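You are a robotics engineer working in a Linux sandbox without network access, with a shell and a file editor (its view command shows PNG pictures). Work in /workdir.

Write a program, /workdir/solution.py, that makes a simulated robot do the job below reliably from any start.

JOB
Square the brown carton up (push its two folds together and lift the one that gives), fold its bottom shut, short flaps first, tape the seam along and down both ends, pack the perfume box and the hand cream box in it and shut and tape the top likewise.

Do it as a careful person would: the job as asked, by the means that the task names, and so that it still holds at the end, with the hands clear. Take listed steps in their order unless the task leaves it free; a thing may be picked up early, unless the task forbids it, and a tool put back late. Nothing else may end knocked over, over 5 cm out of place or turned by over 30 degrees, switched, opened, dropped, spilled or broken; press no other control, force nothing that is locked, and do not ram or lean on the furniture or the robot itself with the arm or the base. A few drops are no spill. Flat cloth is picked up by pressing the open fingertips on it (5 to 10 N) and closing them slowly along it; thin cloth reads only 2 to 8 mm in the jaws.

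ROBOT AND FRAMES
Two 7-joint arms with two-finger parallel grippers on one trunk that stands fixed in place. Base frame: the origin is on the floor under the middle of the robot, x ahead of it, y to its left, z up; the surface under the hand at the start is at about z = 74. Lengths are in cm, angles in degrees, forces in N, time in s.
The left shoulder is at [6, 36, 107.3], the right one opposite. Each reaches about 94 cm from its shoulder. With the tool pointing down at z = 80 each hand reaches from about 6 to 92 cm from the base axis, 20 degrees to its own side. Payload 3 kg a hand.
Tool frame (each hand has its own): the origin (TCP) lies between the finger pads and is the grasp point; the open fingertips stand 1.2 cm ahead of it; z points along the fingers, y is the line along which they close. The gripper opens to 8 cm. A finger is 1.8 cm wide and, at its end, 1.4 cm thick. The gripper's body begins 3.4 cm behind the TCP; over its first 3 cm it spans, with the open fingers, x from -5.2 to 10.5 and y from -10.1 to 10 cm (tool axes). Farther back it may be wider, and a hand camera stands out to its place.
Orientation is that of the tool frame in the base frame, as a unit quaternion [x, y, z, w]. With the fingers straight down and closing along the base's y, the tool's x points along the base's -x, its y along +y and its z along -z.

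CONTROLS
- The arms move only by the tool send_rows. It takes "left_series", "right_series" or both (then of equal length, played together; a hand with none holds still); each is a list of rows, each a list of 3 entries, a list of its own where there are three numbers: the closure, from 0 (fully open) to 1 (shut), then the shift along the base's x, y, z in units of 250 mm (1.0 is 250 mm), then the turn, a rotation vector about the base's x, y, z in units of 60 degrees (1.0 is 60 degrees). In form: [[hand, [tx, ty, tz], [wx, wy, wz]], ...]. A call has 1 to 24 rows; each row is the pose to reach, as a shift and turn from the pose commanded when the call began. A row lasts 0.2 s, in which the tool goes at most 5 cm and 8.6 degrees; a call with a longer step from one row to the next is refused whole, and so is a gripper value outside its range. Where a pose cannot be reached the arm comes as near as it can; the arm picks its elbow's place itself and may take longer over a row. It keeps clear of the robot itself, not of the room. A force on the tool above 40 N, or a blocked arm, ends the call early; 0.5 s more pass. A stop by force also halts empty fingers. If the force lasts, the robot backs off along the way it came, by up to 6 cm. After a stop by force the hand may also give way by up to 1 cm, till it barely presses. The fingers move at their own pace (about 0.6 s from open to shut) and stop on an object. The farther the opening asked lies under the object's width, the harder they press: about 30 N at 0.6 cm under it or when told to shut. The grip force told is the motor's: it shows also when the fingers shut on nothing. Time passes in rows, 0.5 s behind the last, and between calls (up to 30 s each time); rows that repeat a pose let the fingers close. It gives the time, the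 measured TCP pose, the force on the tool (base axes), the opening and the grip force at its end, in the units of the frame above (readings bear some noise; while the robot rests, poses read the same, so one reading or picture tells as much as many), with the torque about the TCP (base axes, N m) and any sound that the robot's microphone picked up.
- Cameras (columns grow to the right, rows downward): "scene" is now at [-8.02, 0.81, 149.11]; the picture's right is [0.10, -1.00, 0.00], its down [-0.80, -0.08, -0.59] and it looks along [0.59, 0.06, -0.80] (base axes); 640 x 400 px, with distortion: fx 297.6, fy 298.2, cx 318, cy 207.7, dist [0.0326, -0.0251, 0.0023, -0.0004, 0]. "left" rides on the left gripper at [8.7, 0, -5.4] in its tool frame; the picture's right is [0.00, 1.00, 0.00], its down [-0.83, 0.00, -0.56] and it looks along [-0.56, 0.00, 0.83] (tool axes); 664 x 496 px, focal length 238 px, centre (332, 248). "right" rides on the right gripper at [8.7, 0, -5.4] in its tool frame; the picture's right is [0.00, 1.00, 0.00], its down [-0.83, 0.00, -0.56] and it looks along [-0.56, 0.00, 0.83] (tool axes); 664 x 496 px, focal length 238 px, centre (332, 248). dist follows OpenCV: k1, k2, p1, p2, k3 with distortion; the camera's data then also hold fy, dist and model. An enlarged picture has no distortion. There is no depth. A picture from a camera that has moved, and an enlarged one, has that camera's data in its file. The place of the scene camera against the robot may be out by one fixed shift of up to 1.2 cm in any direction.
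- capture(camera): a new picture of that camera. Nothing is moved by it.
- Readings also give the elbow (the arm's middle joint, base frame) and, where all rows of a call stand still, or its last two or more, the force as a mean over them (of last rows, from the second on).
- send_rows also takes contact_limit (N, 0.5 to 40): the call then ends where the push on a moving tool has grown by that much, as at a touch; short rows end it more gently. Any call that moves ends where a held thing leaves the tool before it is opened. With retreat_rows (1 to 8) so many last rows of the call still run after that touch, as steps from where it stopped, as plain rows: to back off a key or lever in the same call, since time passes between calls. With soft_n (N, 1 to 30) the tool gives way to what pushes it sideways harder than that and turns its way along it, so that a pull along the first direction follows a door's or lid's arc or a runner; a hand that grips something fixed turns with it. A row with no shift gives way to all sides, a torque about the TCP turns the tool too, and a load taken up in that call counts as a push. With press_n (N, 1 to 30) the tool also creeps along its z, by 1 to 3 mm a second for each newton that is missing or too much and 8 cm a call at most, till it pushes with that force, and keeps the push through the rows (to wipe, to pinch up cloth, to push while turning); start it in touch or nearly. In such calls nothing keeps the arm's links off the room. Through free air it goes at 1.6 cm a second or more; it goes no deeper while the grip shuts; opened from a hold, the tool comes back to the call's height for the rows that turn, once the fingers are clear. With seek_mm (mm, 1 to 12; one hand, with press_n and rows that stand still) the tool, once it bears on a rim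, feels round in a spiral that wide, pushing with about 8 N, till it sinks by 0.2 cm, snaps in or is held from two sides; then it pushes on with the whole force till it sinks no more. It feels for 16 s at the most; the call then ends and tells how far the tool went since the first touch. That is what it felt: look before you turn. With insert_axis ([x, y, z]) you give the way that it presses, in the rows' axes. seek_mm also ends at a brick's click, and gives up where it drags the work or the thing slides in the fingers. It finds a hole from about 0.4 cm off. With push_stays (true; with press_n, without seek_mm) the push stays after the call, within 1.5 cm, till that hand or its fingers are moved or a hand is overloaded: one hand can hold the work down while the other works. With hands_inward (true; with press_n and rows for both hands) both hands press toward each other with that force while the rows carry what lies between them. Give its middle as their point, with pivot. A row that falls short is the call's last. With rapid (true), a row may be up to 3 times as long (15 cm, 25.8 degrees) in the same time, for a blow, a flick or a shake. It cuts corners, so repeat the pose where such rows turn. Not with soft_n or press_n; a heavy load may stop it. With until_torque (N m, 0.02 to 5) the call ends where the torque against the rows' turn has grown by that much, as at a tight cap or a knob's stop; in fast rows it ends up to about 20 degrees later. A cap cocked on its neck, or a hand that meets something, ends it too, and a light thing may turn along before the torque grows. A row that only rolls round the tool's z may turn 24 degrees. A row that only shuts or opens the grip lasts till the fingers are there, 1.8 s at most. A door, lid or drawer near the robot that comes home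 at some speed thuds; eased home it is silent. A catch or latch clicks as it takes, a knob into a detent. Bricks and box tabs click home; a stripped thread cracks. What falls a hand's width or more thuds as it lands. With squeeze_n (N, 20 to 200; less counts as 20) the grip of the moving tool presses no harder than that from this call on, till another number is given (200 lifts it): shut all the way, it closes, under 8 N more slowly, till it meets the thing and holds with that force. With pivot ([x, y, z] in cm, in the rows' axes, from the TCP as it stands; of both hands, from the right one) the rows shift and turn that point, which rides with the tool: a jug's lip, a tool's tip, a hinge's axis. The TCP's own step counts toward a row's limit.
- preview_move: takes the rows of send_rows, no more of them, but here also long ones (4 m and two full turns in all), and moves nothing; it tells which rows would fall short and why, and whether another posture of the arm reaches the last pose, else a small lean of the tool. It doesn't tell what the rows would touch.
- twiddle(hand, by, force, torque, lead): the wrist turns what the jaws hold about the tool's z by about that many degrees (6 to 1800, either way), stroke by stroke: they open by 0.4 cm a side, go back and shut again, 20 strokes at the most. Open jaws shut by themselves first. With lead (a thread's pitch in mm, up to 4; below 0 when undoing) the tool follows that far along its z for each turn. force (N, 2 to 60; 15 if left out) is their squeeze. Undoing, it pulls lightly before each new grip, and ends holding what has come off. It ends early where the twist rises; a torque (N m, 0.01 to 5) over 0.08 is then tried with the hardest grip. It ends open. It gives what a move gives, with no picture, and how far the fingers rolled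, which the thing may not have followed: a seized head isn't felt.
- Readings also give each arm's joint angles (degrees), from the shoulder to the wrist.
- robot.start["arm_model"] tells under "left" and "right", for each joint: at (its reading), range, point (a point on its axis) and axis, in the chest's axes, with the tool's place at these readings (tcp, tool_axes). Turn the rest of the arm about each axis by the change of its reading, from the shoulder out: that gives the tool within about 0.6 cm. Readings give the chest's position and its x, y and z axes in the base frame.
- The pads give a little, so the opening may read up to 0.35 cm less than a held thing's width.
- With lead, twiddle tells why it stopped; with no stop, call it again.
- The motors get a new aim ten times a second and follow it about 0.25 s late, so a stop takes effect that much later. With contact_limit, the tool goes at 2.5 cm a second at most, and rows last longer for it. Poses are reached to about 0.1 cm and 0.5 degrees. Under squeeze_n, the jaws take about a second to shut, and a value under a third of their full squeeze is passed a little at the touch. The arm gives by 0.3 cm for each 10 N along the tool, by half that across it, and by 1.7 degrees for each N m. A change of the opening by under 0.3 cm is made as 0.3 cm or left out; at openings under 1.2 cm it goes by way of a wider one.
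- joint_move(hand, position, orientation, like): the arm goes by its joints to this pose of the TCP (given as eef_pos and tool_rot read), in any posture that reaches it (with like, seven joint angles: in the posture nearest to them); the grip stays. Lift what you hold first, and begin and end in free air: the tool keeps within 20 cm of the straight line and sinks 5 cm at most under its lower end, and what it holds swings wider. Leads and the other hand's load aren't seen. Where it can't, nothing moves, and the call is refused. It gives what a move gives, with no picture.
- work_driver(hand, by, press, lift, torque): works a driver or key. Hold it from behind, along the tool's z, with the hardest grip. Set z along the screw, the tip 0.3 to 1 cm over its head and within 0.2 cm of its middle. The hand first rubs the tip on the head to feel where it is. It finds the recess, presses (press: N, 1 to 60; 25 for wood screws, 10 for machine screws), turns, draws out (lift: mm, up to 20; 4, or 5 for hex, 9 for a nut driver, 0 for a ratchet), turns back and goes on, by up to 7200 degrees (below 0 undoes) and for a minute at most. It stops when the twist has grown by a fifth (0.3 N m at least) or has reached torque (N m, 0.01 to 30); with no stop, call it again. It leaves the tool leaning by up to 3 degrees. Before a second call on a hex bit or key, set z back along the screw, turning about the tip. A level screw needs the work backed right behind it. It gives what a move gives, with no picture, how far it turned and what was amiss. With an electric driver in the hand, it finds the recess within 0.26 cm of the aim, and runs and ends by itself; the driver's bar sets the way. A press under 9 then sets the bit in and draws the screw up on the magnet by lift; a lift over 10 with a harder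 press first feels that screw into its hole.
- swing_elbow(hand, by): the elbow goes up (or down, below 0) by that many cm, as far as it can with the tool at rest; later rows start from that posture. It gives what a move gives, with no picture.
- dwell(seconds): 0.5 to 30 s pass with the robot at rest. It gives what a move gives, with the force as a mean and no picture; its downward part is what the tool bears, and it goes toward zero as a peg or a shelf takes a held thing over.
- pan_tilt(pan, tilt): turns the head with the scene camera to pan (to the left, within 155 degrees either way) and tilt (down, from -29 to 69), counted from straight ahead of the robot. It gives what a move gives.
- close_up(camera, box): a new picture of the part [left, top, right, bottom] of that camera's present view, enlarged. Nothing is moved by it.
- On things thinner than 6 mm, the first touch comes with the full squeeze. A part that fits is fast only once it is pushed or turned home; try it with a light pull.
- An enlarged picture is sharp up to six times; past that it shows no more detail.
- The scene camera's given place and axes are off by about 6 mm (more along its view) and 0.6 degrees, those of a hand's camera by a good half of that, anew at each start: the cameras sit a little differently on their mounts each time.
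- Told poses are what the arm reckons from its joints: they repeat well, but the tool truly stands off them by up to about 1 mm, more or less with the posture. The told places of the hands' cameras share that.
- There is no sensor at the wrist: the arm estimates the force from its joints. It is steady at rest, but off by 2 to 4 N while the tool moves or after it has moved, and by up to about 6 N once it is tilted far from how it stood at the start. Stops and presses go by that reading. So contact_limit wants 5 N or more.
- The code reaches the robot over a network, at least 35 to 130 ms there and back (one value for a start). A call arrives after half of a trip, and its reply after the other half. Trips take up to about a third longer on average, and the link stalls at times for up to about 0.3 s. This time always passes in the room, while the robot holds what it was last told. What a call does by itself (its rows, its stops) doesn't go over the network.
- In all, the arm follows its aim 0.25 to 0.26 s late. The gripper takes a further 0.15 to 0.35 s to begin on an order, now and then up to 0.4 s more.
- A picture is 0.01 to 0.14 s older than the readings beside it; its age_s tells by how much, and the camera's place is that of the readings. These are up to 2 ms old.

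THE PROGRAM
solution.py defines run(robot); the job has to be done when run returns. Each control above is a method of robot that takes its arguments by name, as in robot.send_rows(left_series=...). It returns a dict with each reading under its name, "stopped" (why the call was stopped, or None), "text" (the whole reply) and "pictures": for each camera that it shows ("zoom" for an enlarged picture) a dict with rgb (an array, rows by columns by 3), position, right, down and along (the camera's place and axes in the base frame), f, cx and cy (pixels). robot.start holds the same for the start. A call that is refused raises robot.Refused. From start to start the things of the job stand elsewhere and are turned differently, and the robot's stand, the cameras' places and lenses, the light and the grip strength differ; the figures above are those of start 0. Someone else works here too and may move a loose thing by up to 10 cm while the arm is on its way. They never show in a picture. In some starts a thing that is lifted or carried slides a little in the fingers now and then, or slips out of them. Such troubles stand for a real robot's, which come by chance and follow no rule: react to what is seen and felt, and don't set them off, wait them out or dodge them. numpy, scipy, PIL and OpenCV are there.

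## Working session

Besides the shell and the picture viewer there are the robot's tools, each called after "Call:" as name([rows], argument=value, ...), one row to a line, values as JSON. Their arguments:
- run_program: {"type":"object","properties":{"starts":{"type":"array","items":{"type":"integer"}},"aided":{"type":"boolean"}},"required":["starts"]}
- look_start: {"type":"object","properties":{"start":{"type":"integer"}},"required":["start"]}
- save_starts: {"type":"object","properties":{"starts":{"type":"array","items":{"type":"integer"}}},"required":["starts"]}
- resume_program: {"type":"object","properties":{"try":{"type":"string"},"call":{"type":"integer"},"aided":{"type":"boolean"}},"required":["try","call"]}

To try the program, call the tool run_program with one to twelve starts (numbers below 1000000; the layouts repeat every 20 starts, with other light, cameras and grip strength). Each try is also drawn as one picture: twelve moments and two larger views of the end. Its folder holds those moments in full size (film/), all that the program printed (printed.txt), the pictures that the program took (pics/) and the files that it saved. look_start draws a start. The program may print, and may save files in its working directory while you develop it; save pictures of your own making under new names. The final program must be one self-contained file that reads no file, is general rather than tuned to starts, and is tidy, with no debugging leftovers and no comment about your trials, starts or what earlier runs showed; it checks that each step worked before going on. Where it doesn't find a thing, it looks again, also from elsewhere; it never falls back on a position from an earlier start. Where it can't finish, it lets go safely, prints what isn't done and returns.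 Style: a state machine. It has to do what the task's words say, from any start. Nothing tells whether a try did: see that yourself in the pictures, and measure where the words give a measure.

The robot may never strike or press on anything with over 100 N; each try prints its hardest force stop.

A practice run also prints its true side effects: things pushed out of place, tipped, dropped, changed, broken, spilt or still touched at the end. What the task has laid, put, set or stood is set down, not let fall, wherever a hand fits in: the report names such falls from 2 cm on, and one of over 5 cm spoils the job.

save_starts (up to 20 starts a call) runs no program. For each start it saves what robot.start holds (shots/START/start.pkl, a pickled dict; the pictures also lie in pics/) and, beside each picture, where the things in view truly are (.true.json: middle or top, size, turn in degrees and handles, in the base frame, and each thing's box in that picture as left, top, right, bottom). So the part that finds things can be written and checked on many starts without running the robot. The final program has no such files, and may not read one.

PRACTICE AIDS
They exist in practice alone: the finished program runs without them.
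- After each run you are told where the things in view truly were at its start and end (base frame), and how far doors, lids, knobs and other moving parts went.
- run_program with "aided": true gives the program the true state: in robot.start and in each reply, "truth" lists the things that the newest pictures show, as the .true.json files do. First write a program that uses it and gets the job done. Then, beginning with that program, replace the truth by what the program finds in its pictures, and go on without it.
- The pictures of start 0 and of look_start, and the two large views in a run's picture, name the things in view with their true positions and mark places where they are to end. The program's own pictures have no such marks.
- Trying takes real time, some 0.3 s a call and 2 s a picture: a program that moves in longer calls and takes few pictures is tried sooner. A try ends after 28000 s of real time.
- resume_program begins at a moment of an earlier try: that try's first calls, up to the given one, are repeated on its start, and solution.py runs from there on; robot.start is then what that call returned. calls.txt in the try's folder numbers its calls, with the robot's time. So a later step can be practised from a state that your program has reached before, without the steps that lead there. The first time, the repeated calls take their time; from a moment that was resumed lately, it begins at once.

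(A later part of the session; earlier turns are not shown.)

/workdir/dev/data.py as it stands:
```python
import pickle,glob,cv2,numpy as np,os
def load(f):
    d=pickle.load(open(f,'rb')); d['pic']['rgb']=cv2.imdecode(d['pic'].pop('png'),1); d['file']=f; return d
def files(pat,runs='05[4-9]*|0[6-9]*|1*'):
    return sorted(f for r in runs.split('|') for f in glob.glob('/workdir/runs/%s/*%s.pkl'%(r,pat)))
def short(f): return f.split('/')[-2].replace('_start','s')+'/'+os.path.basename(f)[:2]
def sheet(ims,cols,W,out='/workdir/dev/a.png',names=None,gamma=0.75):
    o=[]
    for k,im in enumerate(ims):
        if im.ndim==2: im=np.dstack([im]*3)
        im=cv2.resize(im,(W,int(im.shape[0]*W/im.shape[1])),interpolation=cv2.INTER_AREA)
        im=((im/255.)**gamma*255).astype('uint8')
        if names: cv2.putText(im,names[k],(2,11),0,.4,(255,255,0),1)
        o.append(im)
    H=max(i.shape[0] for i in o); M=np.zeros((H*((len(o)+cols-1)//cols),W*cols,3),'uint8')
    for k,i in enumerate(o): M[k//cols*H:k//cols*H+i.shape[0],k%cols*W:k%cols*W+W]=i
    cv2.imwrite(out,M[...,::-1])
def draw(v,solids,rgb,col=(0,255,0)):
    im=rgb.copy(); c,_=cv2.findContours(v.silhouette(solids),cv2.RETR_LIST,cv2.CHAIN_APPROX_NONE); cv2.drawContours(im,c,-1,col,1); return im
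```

View /workdir/dev/a.png

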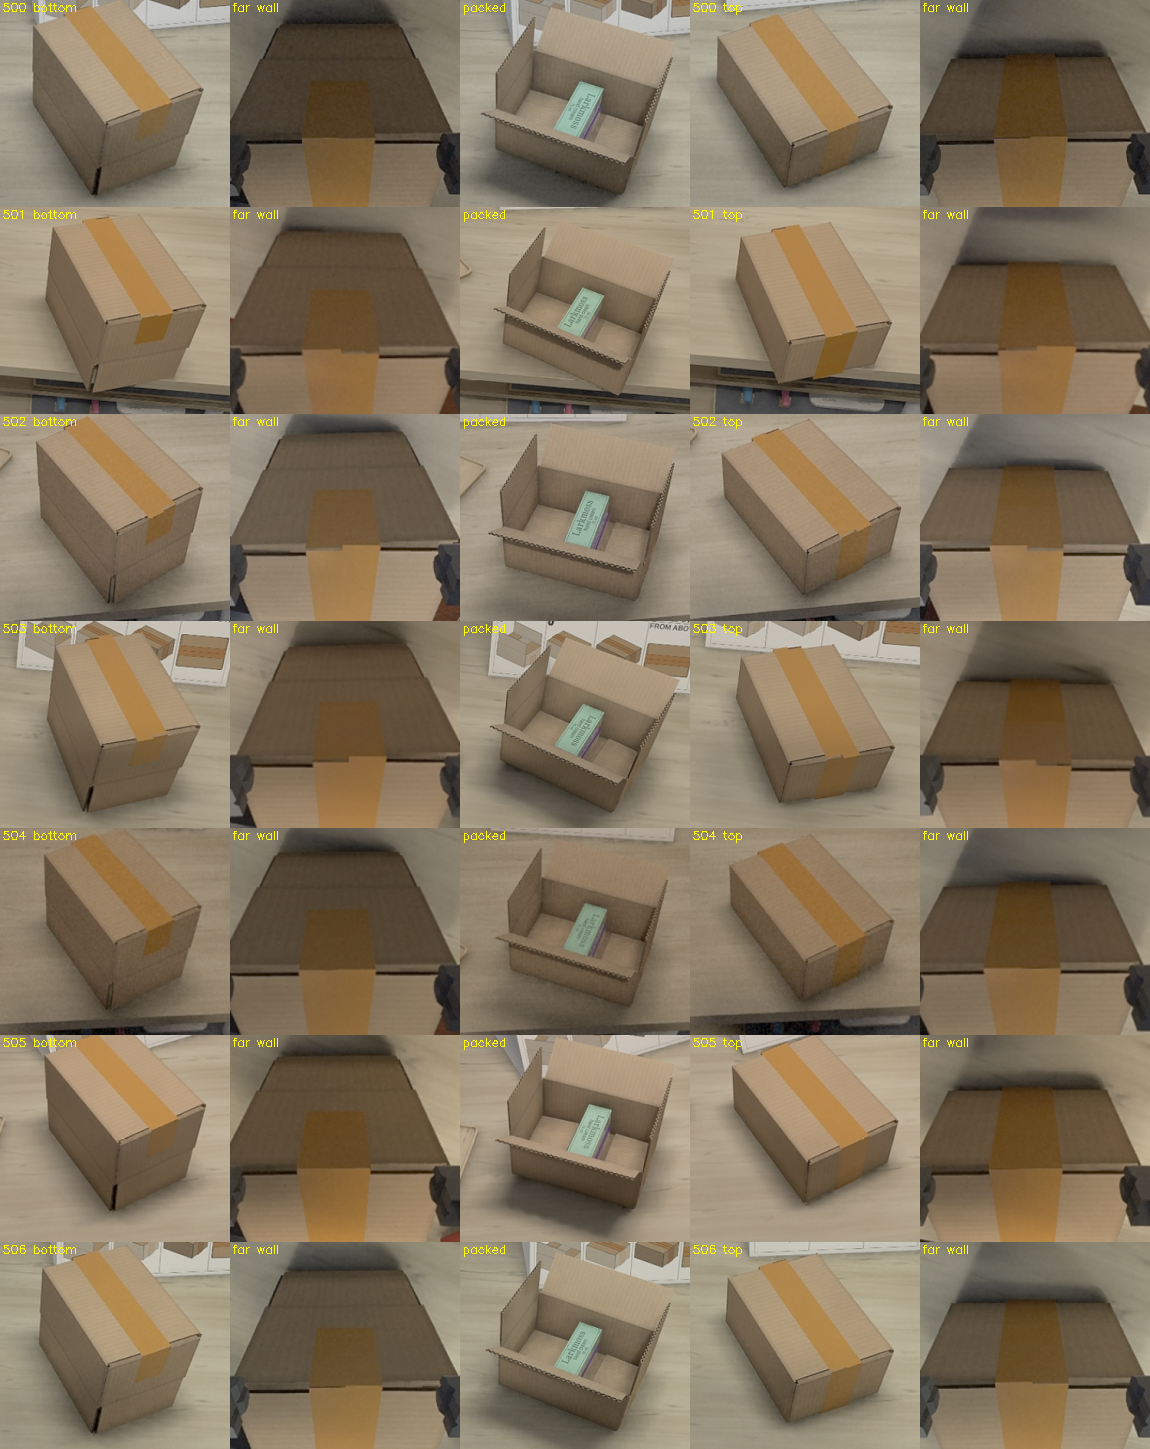

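Call:
run_program(starts=[507,508,509,510,511,512,513])

```text
start 507: the program ran to its end; ended at 689 s after 325 calls; force stops 0; side effects: none; picture: runs/148_start507/film.png
truly, at the start (base frame, cm): brown carton middle [63.8, 1.6, 74.2], turned -88.0 degrees; perfume box middle [56.4, 26.3, 76.4], turned -55.0 degrees; brown carton inside top [59.6, 1.4, 81.8], turned -88.0 degrees; hand cream box middle [66.0, 33.7, 76.2], turned -50.0 degrees; wooden tray middle [61.2, 30.0, 74.6], turned 38.0 degrees; brown carton back bottom flap middle [55.8, -13.8, 75.1], turned to 0.0 degrees (shut 90.0, open 0.0); brown carton front bottom flap middle [55.2, 1.2, 74.2], turned to 0.0 degrees (shut 90.0, open 0.0); brown carton left bottom flap middle [55.4, 4.8, 74.8], turned to 0.0 degrees (shut 90.0, open 0.0); brown carton back wall middle [64.4, -13.4, 75.1], turned to 178.0 degrees (shut 90.0, open 0.0); brown carton left wall middle [63.7, 5.1, 74.8], turned to 2.0 degrees (shut 90.0, open 0.0)
truly, at the end (base frame, cm): brown carton middle [52.6, -4.9, 79.0], turned 26.0 degrees; red tape gun middle [62.9, -42.1, 76.9], turned -1.0 degrees; wooden tray middle [61.2, 30.0, 74.6], turned 38.0 degrees; brown carton left top flap middle [49.1, -15.3, 83.1], turned to 94.3 degrees (shut 90.0, open 0.0); brown carton back top flap middle [57.0, -15.6, 83.8], turned to 90.4 degrees (shut 90.0, open 0.0); brown carton left wall middle [45.6, -16.8, 79.0], turned to 92.2 degrees (shut 90.0, open 0.0); brown carton back wall middle [58.7, -19.0, 79.0], turned to 87.8 degrees (shut 90.0, open 0.0); brown carton front top flap middle [54.3, -8.4, 83.8], turned to 90.4 degrees (shut 90.0, open 0.0)
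truly, parts that move: brown carton back bottom flap turns from 90 (shut) to 0 (open) degrees: 0 at the start, 0 to 90.4 on the way, 90 at the end; brown carton front bottom flap turns from 90 (shut) to 0 (open) degrees: 0 at the start, 0 to 90.4 on the way, 90 at the end; brown carton left bottom flap turns from 90 (shut) to 0 (open) degrees: 0 at the start, 0 to 156.9 on the way, 91 at the end; brown carton back wall turns from 90 (shut) to 0 (open) degrees: 178 at the start, 45 to 178 on the way, 87.8 at the end; brown carton left wall turns from 90 (shut) to 0 (open) degrees: 2 at the start, 2 to 135 on the way, 92.2 at the end; brown carton right wall turns from 90 (shut) to 0 (open) degrees: 2 at the start, 2 to 92.7 on the way, 92.2 at the end; brown carton right bottom flap turns from 90 (shut) to 0 (open) degrees: -0 at the start, -0 to 159.1 on the way, 92.3 at the end; brown carton back top flap turns from 90 (shut) to 0 (open) degrees: 0 at the start, -94.6 to 90.5 on the way, 90.4 at the end
The carton is packed and taped.

start 508: the program ran to its end; ended at 688 s after 329 calls; force stops 0; side effects: none; picture: runs/148_start508/film.png
truly, at the start (base frame, cm): brown carton middle [52.7, -3.2, 74.2], turned -118.0 degrees; perfume box middle [60.3, 23.0, 76.4], turned 21.0 degrees; brown carton inside top [48.9, -1.3, 81.8], turned -118.0 degrees; hand cream box middle [55.5, 34.0, 76.2], turned 26.0 degrees; wooden tray middle [57.9, 28.5, 74.6], turned 113.0 degrees; carton leaflet middle [91.6, -15.7, 87.3], turned -90.0 degrees; brown carton left top flap middle [61.6, -3.9, 74.8], turned to 0.0 degrees (shut 90.0, open 0.0); brown carton front top flap middle [60.3, -7.2, 74.2], turned to 0.0 degrees (shut 90.0,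 open 0.0); brown carton back top flap middle [53.4, -20.5, 75.1], turned to 0.0 degrees (shut 90.0, open 0.0); brown carton left wall middle [54.3, -0.1, 74.8], turned to 2.0 degrees (shut 90.0, open 0.0); brown carton back wall middle [45.8, -16.5, 75.1], turned to 178.0 degrees (shut 90.0, open 0.0); brown carton left bottom flap middle [47.0, 3.7, 74.8], turned to 0.0 degrees (shut 90.0, open 0.0); brown carton front bottom flap middle [45.0, 0.8, 74.2], turned to 0.0 degrees (shut 90.0, open 0.0); brown carton back bottom flap middle [38.1, -12.5, 75.1], turned to 0.0 degrees (shut 90.0, open 0.0)
truly, at the end (base frame, cm): brown carton middle [52.5, -3.1, 79.0], turned 25.0 degrees; red tape gun middle [50.1, -47.2, 76.9], turned 0.0 degrees; wooden tray middle [57.9, 28.5, 74.6], turned 113.0 degrees; brown carton left top flap middle [49.2, -13.1, 83.2], turned to 92.7 degrees (shut 90.0, open 0.0); brown carton back top flap middle [57.5, -13.5, 83.8], turned to 90.5 degrees (shut 90.0, open 0.0); brown carton left wall middle [45.7, -14.8, 79.0], turned to 89.4 degrees (shut 90.0, open 0.0); brown carton front top flap middle [54.2, -6.6, 83.8], turned to 90.5 degrees (shut 90.0, open 0.0); brown carton back wall middle [59.2, -17.0, 79.0], turned to 90.6 degrees (shut 90.0, open 0.0)
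truly, parts that move: brown carton left top flap turns from 90 (shut) to 0 (open) degrees: 0 at the start, 0 to 154.6 on the way, 92.7 at the end; brown carton front top flap turns from 90 (shut) to 0 (open) degrees: 0 at the start, -94 to 90.5 on the way, 90.5 at the end; brown carton back top flap turns from 90 (shut) to 0 (open) degrees: 0 at the start, -94.1 to 90.5 on the way, 90.5 at the end; brown carton left wall turns from 90 (shut) to 0 (open) degrees: 2 at the start, 2 to 134 on the way, 89.4 at the end; brown carton back wall turns from 90 (shut) to 0 (open) degrees: 178 at the start, 46 to 178 on the way, 90.6 at the end; brown carton left bottom flap turns from 90 (shut) to 0 (open) degrees: 0 at the start, 0 to 156.6 on the way, 90.8 at the end; brown carton front bottom flap turns from 90 (shut) to 0 (open) degrees: 0 at the start, 0 to 90.6 on the way, 90.1 at the end; brown carton back bottom flap turns from 90 (shut) to 0 (open) degrees: 0 at the start, 0 to 90.6 on the way, 90.1 at the end
The carton is packed and taped.

start 509: the program ran to its end; ended at 845 s after 383 calls; force stops 0; side effects: none; picture: runs/148_start509/film.png
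truly, at the start (base frame, cm): brown carton middle [50.8, -7.5, 74.2], turned -25.0 degrees; perfume box middle [58.0, 21.4, 76.4], turned 85.0 degrees; brown carton inside top [49.0, -11.3, 81.8], turned -25.0 degrees; hand cream box middle [46.0, 22.0, 76.2], turned 90.0 degrees; brown carton back bottom flap middle [60.7, -21.6, 75.1], turned to 0.0 degrees (shut 90.0, open 0.0); wooden tray middle [52.0, 21.7, 74.6], turned 177.0 degrees; brown carton back wall middle [64.4, -13.7, 75.1], turned to 178.0 degrees (shut 90.0, open 0.0); brown carton front bottom flap middle [47.1, -15.3, 74.2], turned to 0.0 degrees (shut 90.0, open 0.0); red tape gun middle [54.1, -50.5, 76.9], turned -11.0 degrees; brown carton left bottom flap middle [44.1, -13.5, 74.8], turned to 0.0 degrees (shut 90.0, open 0.0); brown carton back top flap middle [68.0, -5.9, 75.1], turned to 0.0 degrees (shut 90.0, open 0.0); brown carton left top flap middle [51.0, 1.5, 74.8], turned to 0.0 degrees (shut 90.0, open 0.0); brown carton left wall middle [47.6, -6.0, 74.8], turned to 2.0 degrees (shut 90.0, open 0.0); brown carton front top flap middle [54.4, 0.4, 74.2], turned to 0.0 degrees (shut 90.0, open 0.0)
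truly, at the end (base frame, cm): brown carton middle [53.0, -5.8, 79.0], turned 26.0 degrees; red tape gun middle [54.7, -50.7, 76.9], turned -11.0 degrees; wooden tray middle [52.0, 21.7, 74.6], turned 177.0 degrees; brown carton left top flap middle [49.7, -16.2, 83.2], turned to 93.8 degrees (shut 90.0, open 0.0); brown carton back top flap middle [57.7, -16.3, 83.8], turned to 90.4 degrees (shut 90.0, open 0.0); brown carton left wall middle [46.2, -17.8, 79.0], turned to 91.8 degrees (shut 90.0, open 0.0); brown carton back wall middle [59.4, -19.8, 79.0], turned to 88.2 degrees (shut 90.0, open 0.0); brown carton front top flap middle [54.7, -9.2, 83.8], turned to 90.4 degrees (shut 90.0, open 0.0)
truly, parts that move: brown carton back bottom flap turns from 90 (shut) to 0 (open) degrees: 0 at the start, 0 to 90.4 on the way, 90 at the end; brown carton back wall turns from 90 (shut) to 0 (open) degrees: 178 at the start, 45.3 to 178 on the way, 88.2 at the end; brown carton front bottom flap turns from 90 (shut) to 0 (open) degrees: 0 at the start, 0 to 90.5 on the way, 90 at the end; brown carton left bottom flap turns from 90 (shut) to 0 (open) degrees: 0 at the start, 0 to 154.7 on the way, 89.8 at the end; brown carton back top flap turns from 90 (shut) to 0 (open) degrees: 0 at the start, -94.4 to 90.5 on the way, 90.4 at the end; brown carton left top flap turns from 90 (shut) to 0 (open) degrees: 0 at the start, 0 to 156.4 on the way, 93.8 at the end; brown carton left wall turns from 90 (shut) to 0 (open) degrees: 2 at the start, 2 to 134.7 on the way, 91.8 at the end; brown carton front top flap turns from 90 (shut) to 0 (open) degrees: 0 at the start, -94.2 to 90.5 on the way, 90.4 at the end
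tape: the tape gun has slid in the fingers
The carton is packed and taped.

start 510: the program ran to its end; ended at 704 s after 319 calls; force stops 0; side effects: none; picture: runs/148_start510/film.png
truly, at the start (base frame, cm): brown carton middle [57.4, -11.2, 74.2], turned -77.0 degrees; perfume box middle [54.9, 22.0, 76.4], turned -129.0 degrees; brown carton inside top [53.3, -12.1, 81.8], turned -77.0 degrees; hand cream box middle [64.5, 14.8, 76.2], turned -124.0 degrees; brown carton back bottom flap middle [52.5, -27.7, 75.1], turned to 0.0 degrees (shut 90.0, open 0.0); wooden tray middle [59.7, 18.4, 74.6], turned -37.0 degrees; brown carton front bottom flap middle [49.0, -13.2, 74.2], turned to 0.0 degrees (shut 90.0, open 0.0); brown carton back wall middle [60.9, -25.8, 75.1], turned to 178.0 degrees (shut 90.0, open 0.0); brown carton left bottom flap middle [48.6, -9.6, 74.8], turned to 0.0 degrees (shut 90.0, open 0.0); brown carton left wall middle [56.6, -7.7, 74.8], turned to 2.0 degrees (shut 90.0, open 0.0); brown carton back top flap middle [69.3, -23.8, 75.1], turned to 0.0 degrees (shut 90.0, open 0.0); brown carton front top flap middle [65.8, -9.2, 74.2], turned to 0.0 degrees (shut 90.0, open 0.0); brown carton left top flap middle [64.6, -5.9, 74.8], turned to 0.0 degrees (shut 90.0, open 0.0); red tape gun middle [59.4, -46.2, 76.9], turned -12.0 degrees
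truly, at the end (base frame, cm): brown carton middle [52.4, -6.0, 79.0], turned 26.0 degrees; red tape gun middle [60.0, -46.6, 76.9], turned -12.0 degrees; brown carton left top flap middle [48.9, -16.4, 83.1], turned to 94.9 degrees (shut 90.0, open 0.0); wooden tray middle [59.7, 18.4, 74.6], turned -37.0 degrees; brown carton back top flap middle [56.9, -16.7, 83.8], turned to 90.4 degrees (shut 90.0, open 0.0); brown carton left wall middle [45.4, -18.0, 79.0], turned to 92.2 degrees (shut 90.0, open 0.0); brown carton back wall middle [58.6, -20.1, 79.0], turned to 87.8 degrees (shut 90.0, open 0.0); brown carton front top flap middle [54.1, -9.5, 83.8], turned to 90.4 degrees (shut 90.0, open 0.0)
truly, parts that move: brown carton back bottom flap turns from 90 (shut) to 0 (open) degrees: 0 at the start, 0 to 90.4 on the way, 90 at the end; brown carton front bottom flap turns from 90 (shut) to 0 (open) degrees: 0 at the start, 0 to 90.4 on the way, 90 at the end; brown carton back wall turns from 90 (shut) to 0 (open) degrees: 178 at the start, 45 to 178 on the way, 87.8 at the end; brown carton left bottom flap turns from 90 (shut) to 0 (open) degrees: 0 at the start, 0 to 155.2 on the way, 90 at the end; brown carton left wall turns from 90 (shut) to 0 (open) degrees: 2 at the start, 2 to 135 on the way, 92.2 at the end; brown carton back top flap turns from 90 (shut) to 0 (open) degrees: 0 at the start, -94.4 to 90.5 on the way, 90.4 at the end; brown carton front top flap turns from 90 (shut) to 0 (open) degrees: 0 at the start, -93.8 to 90.4 on the way, 90.4 at the end; brown carton left top flap turns from 90 (shut) to 0 (open) degrees: 0 at the start, 0 to 158.4 on the way, 94.9 at the end
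The carton is packed and taped.

start 511: the program ran to its end; ended at 706 s after 330 calls; force stops 0; side effects: none; picture: runs/148_start511/film.png
truly, at the start (base frame, cm): brown carton middle [64.0, -9.4, 74.2], turned -70.0 degrees; perfume box middle [64.1, 25.5, 76.4], turned 136.0 degrees; brown carton inside top [60.1, -10.9, 81.8], turned -70.0 degrees; hand cream box middle [56.2, 16.5, 76.2], turned 141.0 degrees; brown carton front bottom flap middle [55.9, -12.4, 74.2], turned to 0.0 degrees (shut 90.0, open 0.0); brown carton left bottom flap middle [55.1, -9.0, 74.8], turned to 0.0 degrees (shut 90.0, open 0.0); brown carton back bottom flap middle [61.2, -26.4, 75.1], turned to 0.0 degrees (shut 90.0, open 0.0); brown carton left wall middle [62.8, -6.1, 74.8], turned to 2.0 degrees (shut 90.0, open 0.0); brown carton back wall middle [69.3, -23.4, 75.1], turned to 178.0 degrees (shut 90.0, open 0.0); wooden tray middle [60.2, 21.0, 74.6], turned -131.0 degrees; brown carton left top flap middle [70.5, -3.2, 74.8], turned to 0.0 degrees (shut 90.0, open 0.0); brown carton front top flap middle [72.1, -6.4, 74.2], turned to 0.0 degrees (shut 90.0, open 0.0); brown carton back top flap middle [77.4, -20.4, 75.1], turned to 0.0 degrees (shut 90.0, open 0.0); red tape gun middle [60.3, -48.2, 76.9], turned -23.0 degrees
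truly, at the end (base frame, cm): brown carton middle [52.2, -8.2, 79.0], turned 26.0 degrees; brown carton left top flap middle [49.0, -18.2, 83.2], turned to 93.9 degrees (shut 90.0, open 0.0); red tape gun middle [60.7, -47.9, 76.9], turned -23.0 degrees; brown carton back top flap middle [57.5, -18.5, 83.8], turned to 90.4 degrees (shut 90.0, open 0.0); wooden tray middle [60.2, 21.0, 74.6], turned -131.0 degrees; brown carton left wall middle [45.6, -19.9, 79.0], turned to 88.6 degrees (shut 90.0, open 0.0); brown carton back wall middle [59.2, -21.9, 79.0], turned to 91.4 degrees (shut 90.0, open 0.0); brown carton front top flap middle [53.9, -11.7, 83.8], turned to 90.5 degrees (shut 90.0, open 0.0)
truly, parts that move: brown carton front bottom flap turns from 90 (shut) to 0 (open) degrees: 0 at the start, 0 to 90.5 on the way, 90 at the end; brown carton left bottom flap turns from 90 (shut) to 0 (open) degrees: 0 at the start, 0 to 157.3 on the way, 91.2 at the end; brown carton back bottom flap turns from 90 (shut) to 0 (open) degrees: 0 at the start, 0 to 90.5 on the way, 90 at the end; brown carton left wall turns from 90 (shut) to 0 (open) degrees: 2 at the start, 2 to 134.3 on the way, 88.6 at the end; brown carton back wall turns from 90 (shut) to 0 (open) degrees: 178 at the start, 45.7 to 178 on the way, 91.4 at the end; brown carton left top flap turns from 90 (shut) to 0 (open) degrees: 0 at the start, 0 to 156.9 on the way, 93.9 at the end; brown carton front top flap turns from 90 (shut) to 0 (open) degrees: 0 at the start, -93.5 to 90.5 on the way, 90.5 at the end; brown carton back top flap turns from 90 (shut) to 0 (open) degrees: 0 at the start, -93.7 to 90.4 on the way, 90.4 at the end
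inspect: joint_move was refused: it found no way there; nothing moved
The carton is packed and taped.

start 512: the program ran to its end; ended at 700 s after 326 calls; force stops 0; side effects: none; picture: runs/148_start512/film.png
truly, at the start (base frame, cm): brown carton middle [63.9, -15.5, 74.2], turned -69.0 degrees; perfume box middle [58.6, 21.3, 76.4], turned 164.0 degrees; brown carton inside top [59.9, -17.0, 81.8], turned -69.0 degrees; hand cream box middle [55.8, 9.6, 76.2], turned 169.0 degrees; wooden tray middle [57.2, 15.5, 74.6], turned -103.0 degrees; brown carton back bottom flap middle [61.1, -32.6, 75.1], turned to 0.0 degrees (shut 90.0, open 0.0); brown carton front bottom flap middle [55.8, -18.5, 74.2], turned to 0.0 degrees (shut 90.0, open 0.0); brown carton left bottom flap middle [54.9, -15.1, 74.8], turned to 0.0 degrees (shut 90.0, open 0.0); brown carton back wall middle [69.2, -29.5, 75.1], turned to 178.0 degrees (shut 90.0, open 0.0); brown carton left wall middle [62.6, -12.2, 74.8], turned to 2.0 degrees (shut 90.0, open 0.0); brown carton back top flap middle [77.2, -26.5, 75.1], turned to 0.0 degrees (shut 90.0, open 0.0); brown carton front top flap middle [72.0, -12.5, 74.2], turned to 0.0 degrees (shut 90.0, open 0.0); brown carton left top flap middle [70.4, -9.3, 74.8], turned to 0.0 degrees (shut 90.0, open 0.0); red tape gun middle [58.6, -55.5, 76.9], turned 8.0 degrees
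truly, at the end (base frame, cm): brown carton middle [52.6, -8.1, 79.0], turned 26.0 degrees; brown carton left top flap middle [49.2, -18.5, 83.1], turned to 94.1 degrees (shut 90.0, open 0.0); brown carton back top flap middle [57.2, -18.7, 83.8], turned to 90.4 degrees (shut 90.0, open 0.0); red tape gun middle [59.4, -55.1, 76.9], turned 8.0 degrees; wooden tray middle [57.2, 15.5, 74.6], turned -103.0 degrees; brown carton left wall middle [45.7, -20.1, 79.0], turned to 92.1 degrees (shut 90.0, open 0.0); brown carton back wall middle [58.8, -22.1, 79.0], turned to 87.9 degrees (shut 90.0, open 0.0); brown carton front top flap middle [54.3, -11.5, 83.8], turned to 90.4 degrees (shut 90.0, open 0.0)
truly, parts that move: brown carton back bottom flap turns from 90 (shut) to 0 (open) degrees: 0 at the start, 0 to 90.4 on the way, 90 at the end; brown carton front bottom flap turns from 90 (shut) to 0 (open) degrees: 0 at the start, 0 to 90.4 on the way, 90 at the end; brown carton left bottom flap turns from 90 (shut) to 0 (open) degrees: 0 at the start, 0 to 156 on the way, 90.5 at the end; brown carton back wall turns from 90 (shut) to 0 (open) degrees: 178 at the start, 45 to 178 on the way, 87.9 at the end; brown carton left wall turns from 90 (shut) to 0 (open) degrees: 2 at the start, 2 to 135 on the way, 92.1 at the end; brown carton back top flap turns from 90 (shut) to 0 (open) degrees: 0 at the start, -93.9 to 90.4 on the way, 90.4 at the end; brown carton front top flap turns from 90 (shut) to 0 (open) degrees: 0 at the start, -94.9 to 90.4 on the way, 90.4 at the end; brown carton left top flap turns from 90 (shut) to 0 (open) degrees: 0 at the start, 0 to 157 on the way, 94.1 at the end
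The carton is packed and taped.

start 513: the program ran to its end; ended at 697 s after 320 calls; force stops 0; side effects: none; picture: runs/148_start513/film.png
truly, at the start (base frame, cm): brown carton middle [50.5, -13.5, 74.2], turned -90.0 degrees; perfume box middle [50.2, 12.7, 76.4], turned -65.0 degrees; brown carton inside top [46.2, -13.5, 81.8], turned -90.0 degrees; hand cream box middle [60.9, 18.1, 76.2], turned -61.0 degrees; brown carton back wall middle [50.5, -28.5, 75.1], turned to 178.0 degrees (shut 90.0, open 0.0); brown carton back top flap middle [59.1, -28.5, 75.1], turned to 0.0 degrees (shut 90.0, open 0.0); brown carton left wall middle [50.5, -10.0, 74.8], turned to 2.0 degrees (shut 90.0, open 0.0); brown carton back bottom flap middle [41.8, -28.5, 75.1], turned to 0.0 degrees (shut 90.0, open 0.0); wooden tray middle [55.6, 15.4, 74.6], turned 27.0 degrees; brown carton front top flap middle [59.1, -13.5, 74.2], turned to 0.0 degrees (shut 90.0, open 0.0); brown carton front bottom flap middle [41.8, -13.5, 74.2], turned to 0.0 degrees (shut 90.0, open 0.0); brown carton left top flap middle [58.7, -10.0, 74.8], turned to 0.0 degrees (shut 90.0, open 0.0); brown carton left bottom flap middle [42.2, -10.0, 74.8], turned to 0.0 degrees (shut 90.0, open 0.0); red tape gun middle [52.6, -51.9, 76.9], turned 0.0 degrees; carton leaflet middle [90.5, -21.0, 87.3], turned -90.0 degrees
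truly, at the end (base frame, cm): brown carton middle [53.4, -7.7, 79.0], turned 20.0 degrees; red tape gun middle [53.0, -52.0, 76.9], turned -2.0 degrees; brown carton left top flap middle [49.2, -17.4, 83.1], turned to 94.4 degrees (shut 90.0, open 0.0); brown carton back top flap middle [57.6, -18.5, 83.8], turned to 90.4 degrees (shut 90.0, open 0.0); wooden tray middle [55.6, 15.4, 74.6], turned 27.0 degrees; brown carton left wall middle [45.6, -18.7, 79.0], turned to 89.2 degrees (shut 90.0, open 0.0); brown carton back wall middle [58.9, -22.1, 79.0], turned to 90.8 degrees (shut 90.0, open 0.0); brown carton front top flap middle [54.7, -11.3, 83.8], turned to 90.5 degrees (shut 90.0, open 0.0)
truly, parts that move: brown carton back wall turns from 90 (shut) to 0 (open) degrees: 178 at the start, 45 to 178 on the way, 90.8 at the end; brown carton back top flap turns from 90 (shut) to 0 (open) degrees: 0 at the start, -94.1 to 90.4 on the way, 90.4 at the end; brown carton left wall turns from 90 (shut) to 0 (open) degrees: 2 at the start, 2 to 135 on the way, 89.2 at the end; brown carton back bottom flap turns from 90 (shut) to 0 (open) degrees: 0 at the start, 0 to 90.6 on the way, 90 at the end; brown carton front top flap turns from 90 (shut) to 0 (open) degrees: 0 at the start, -94.2 to 90.5 on the way, 90.5 at the end; brown carton front bottom flap turns from 90 (shut) to 0 (open) degrees: 0 at the start, 0 to 90.5 on the way, 90 at the end; brown carton left top flap turns from 90 (shut) to 0 (open) degrees: 0 at the start, 0 to 157.7 on the way, 94.4 at the end; brown carton left bottom flap turns from 90 (shut) to 0 (open) degrees: 0 at the start, 0 to 154.2 on the way, 89.7 at the end
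The carton is packed and taped.
```

```bash
cd /workdir; python3 dev/proof.py '148_*'
```

```text
507 ['180_right.png', '368_right.png'] 274_zoom.png
508 ['188_right.png', '374_right.png'] 282_zoom.png
509 ['249_right.png', '431_right.png'] 341_zoom.png
510 ['178_right.png', '363_right.png'] 272_zoom.png
511 ['181_right.png', '375_right.png'] 277_zoom.png
512 ['180_right.png', '369_right.png'] 275_zoom.png
513 ['178_right.png', '364_right.png'] 271_zoom.png
```

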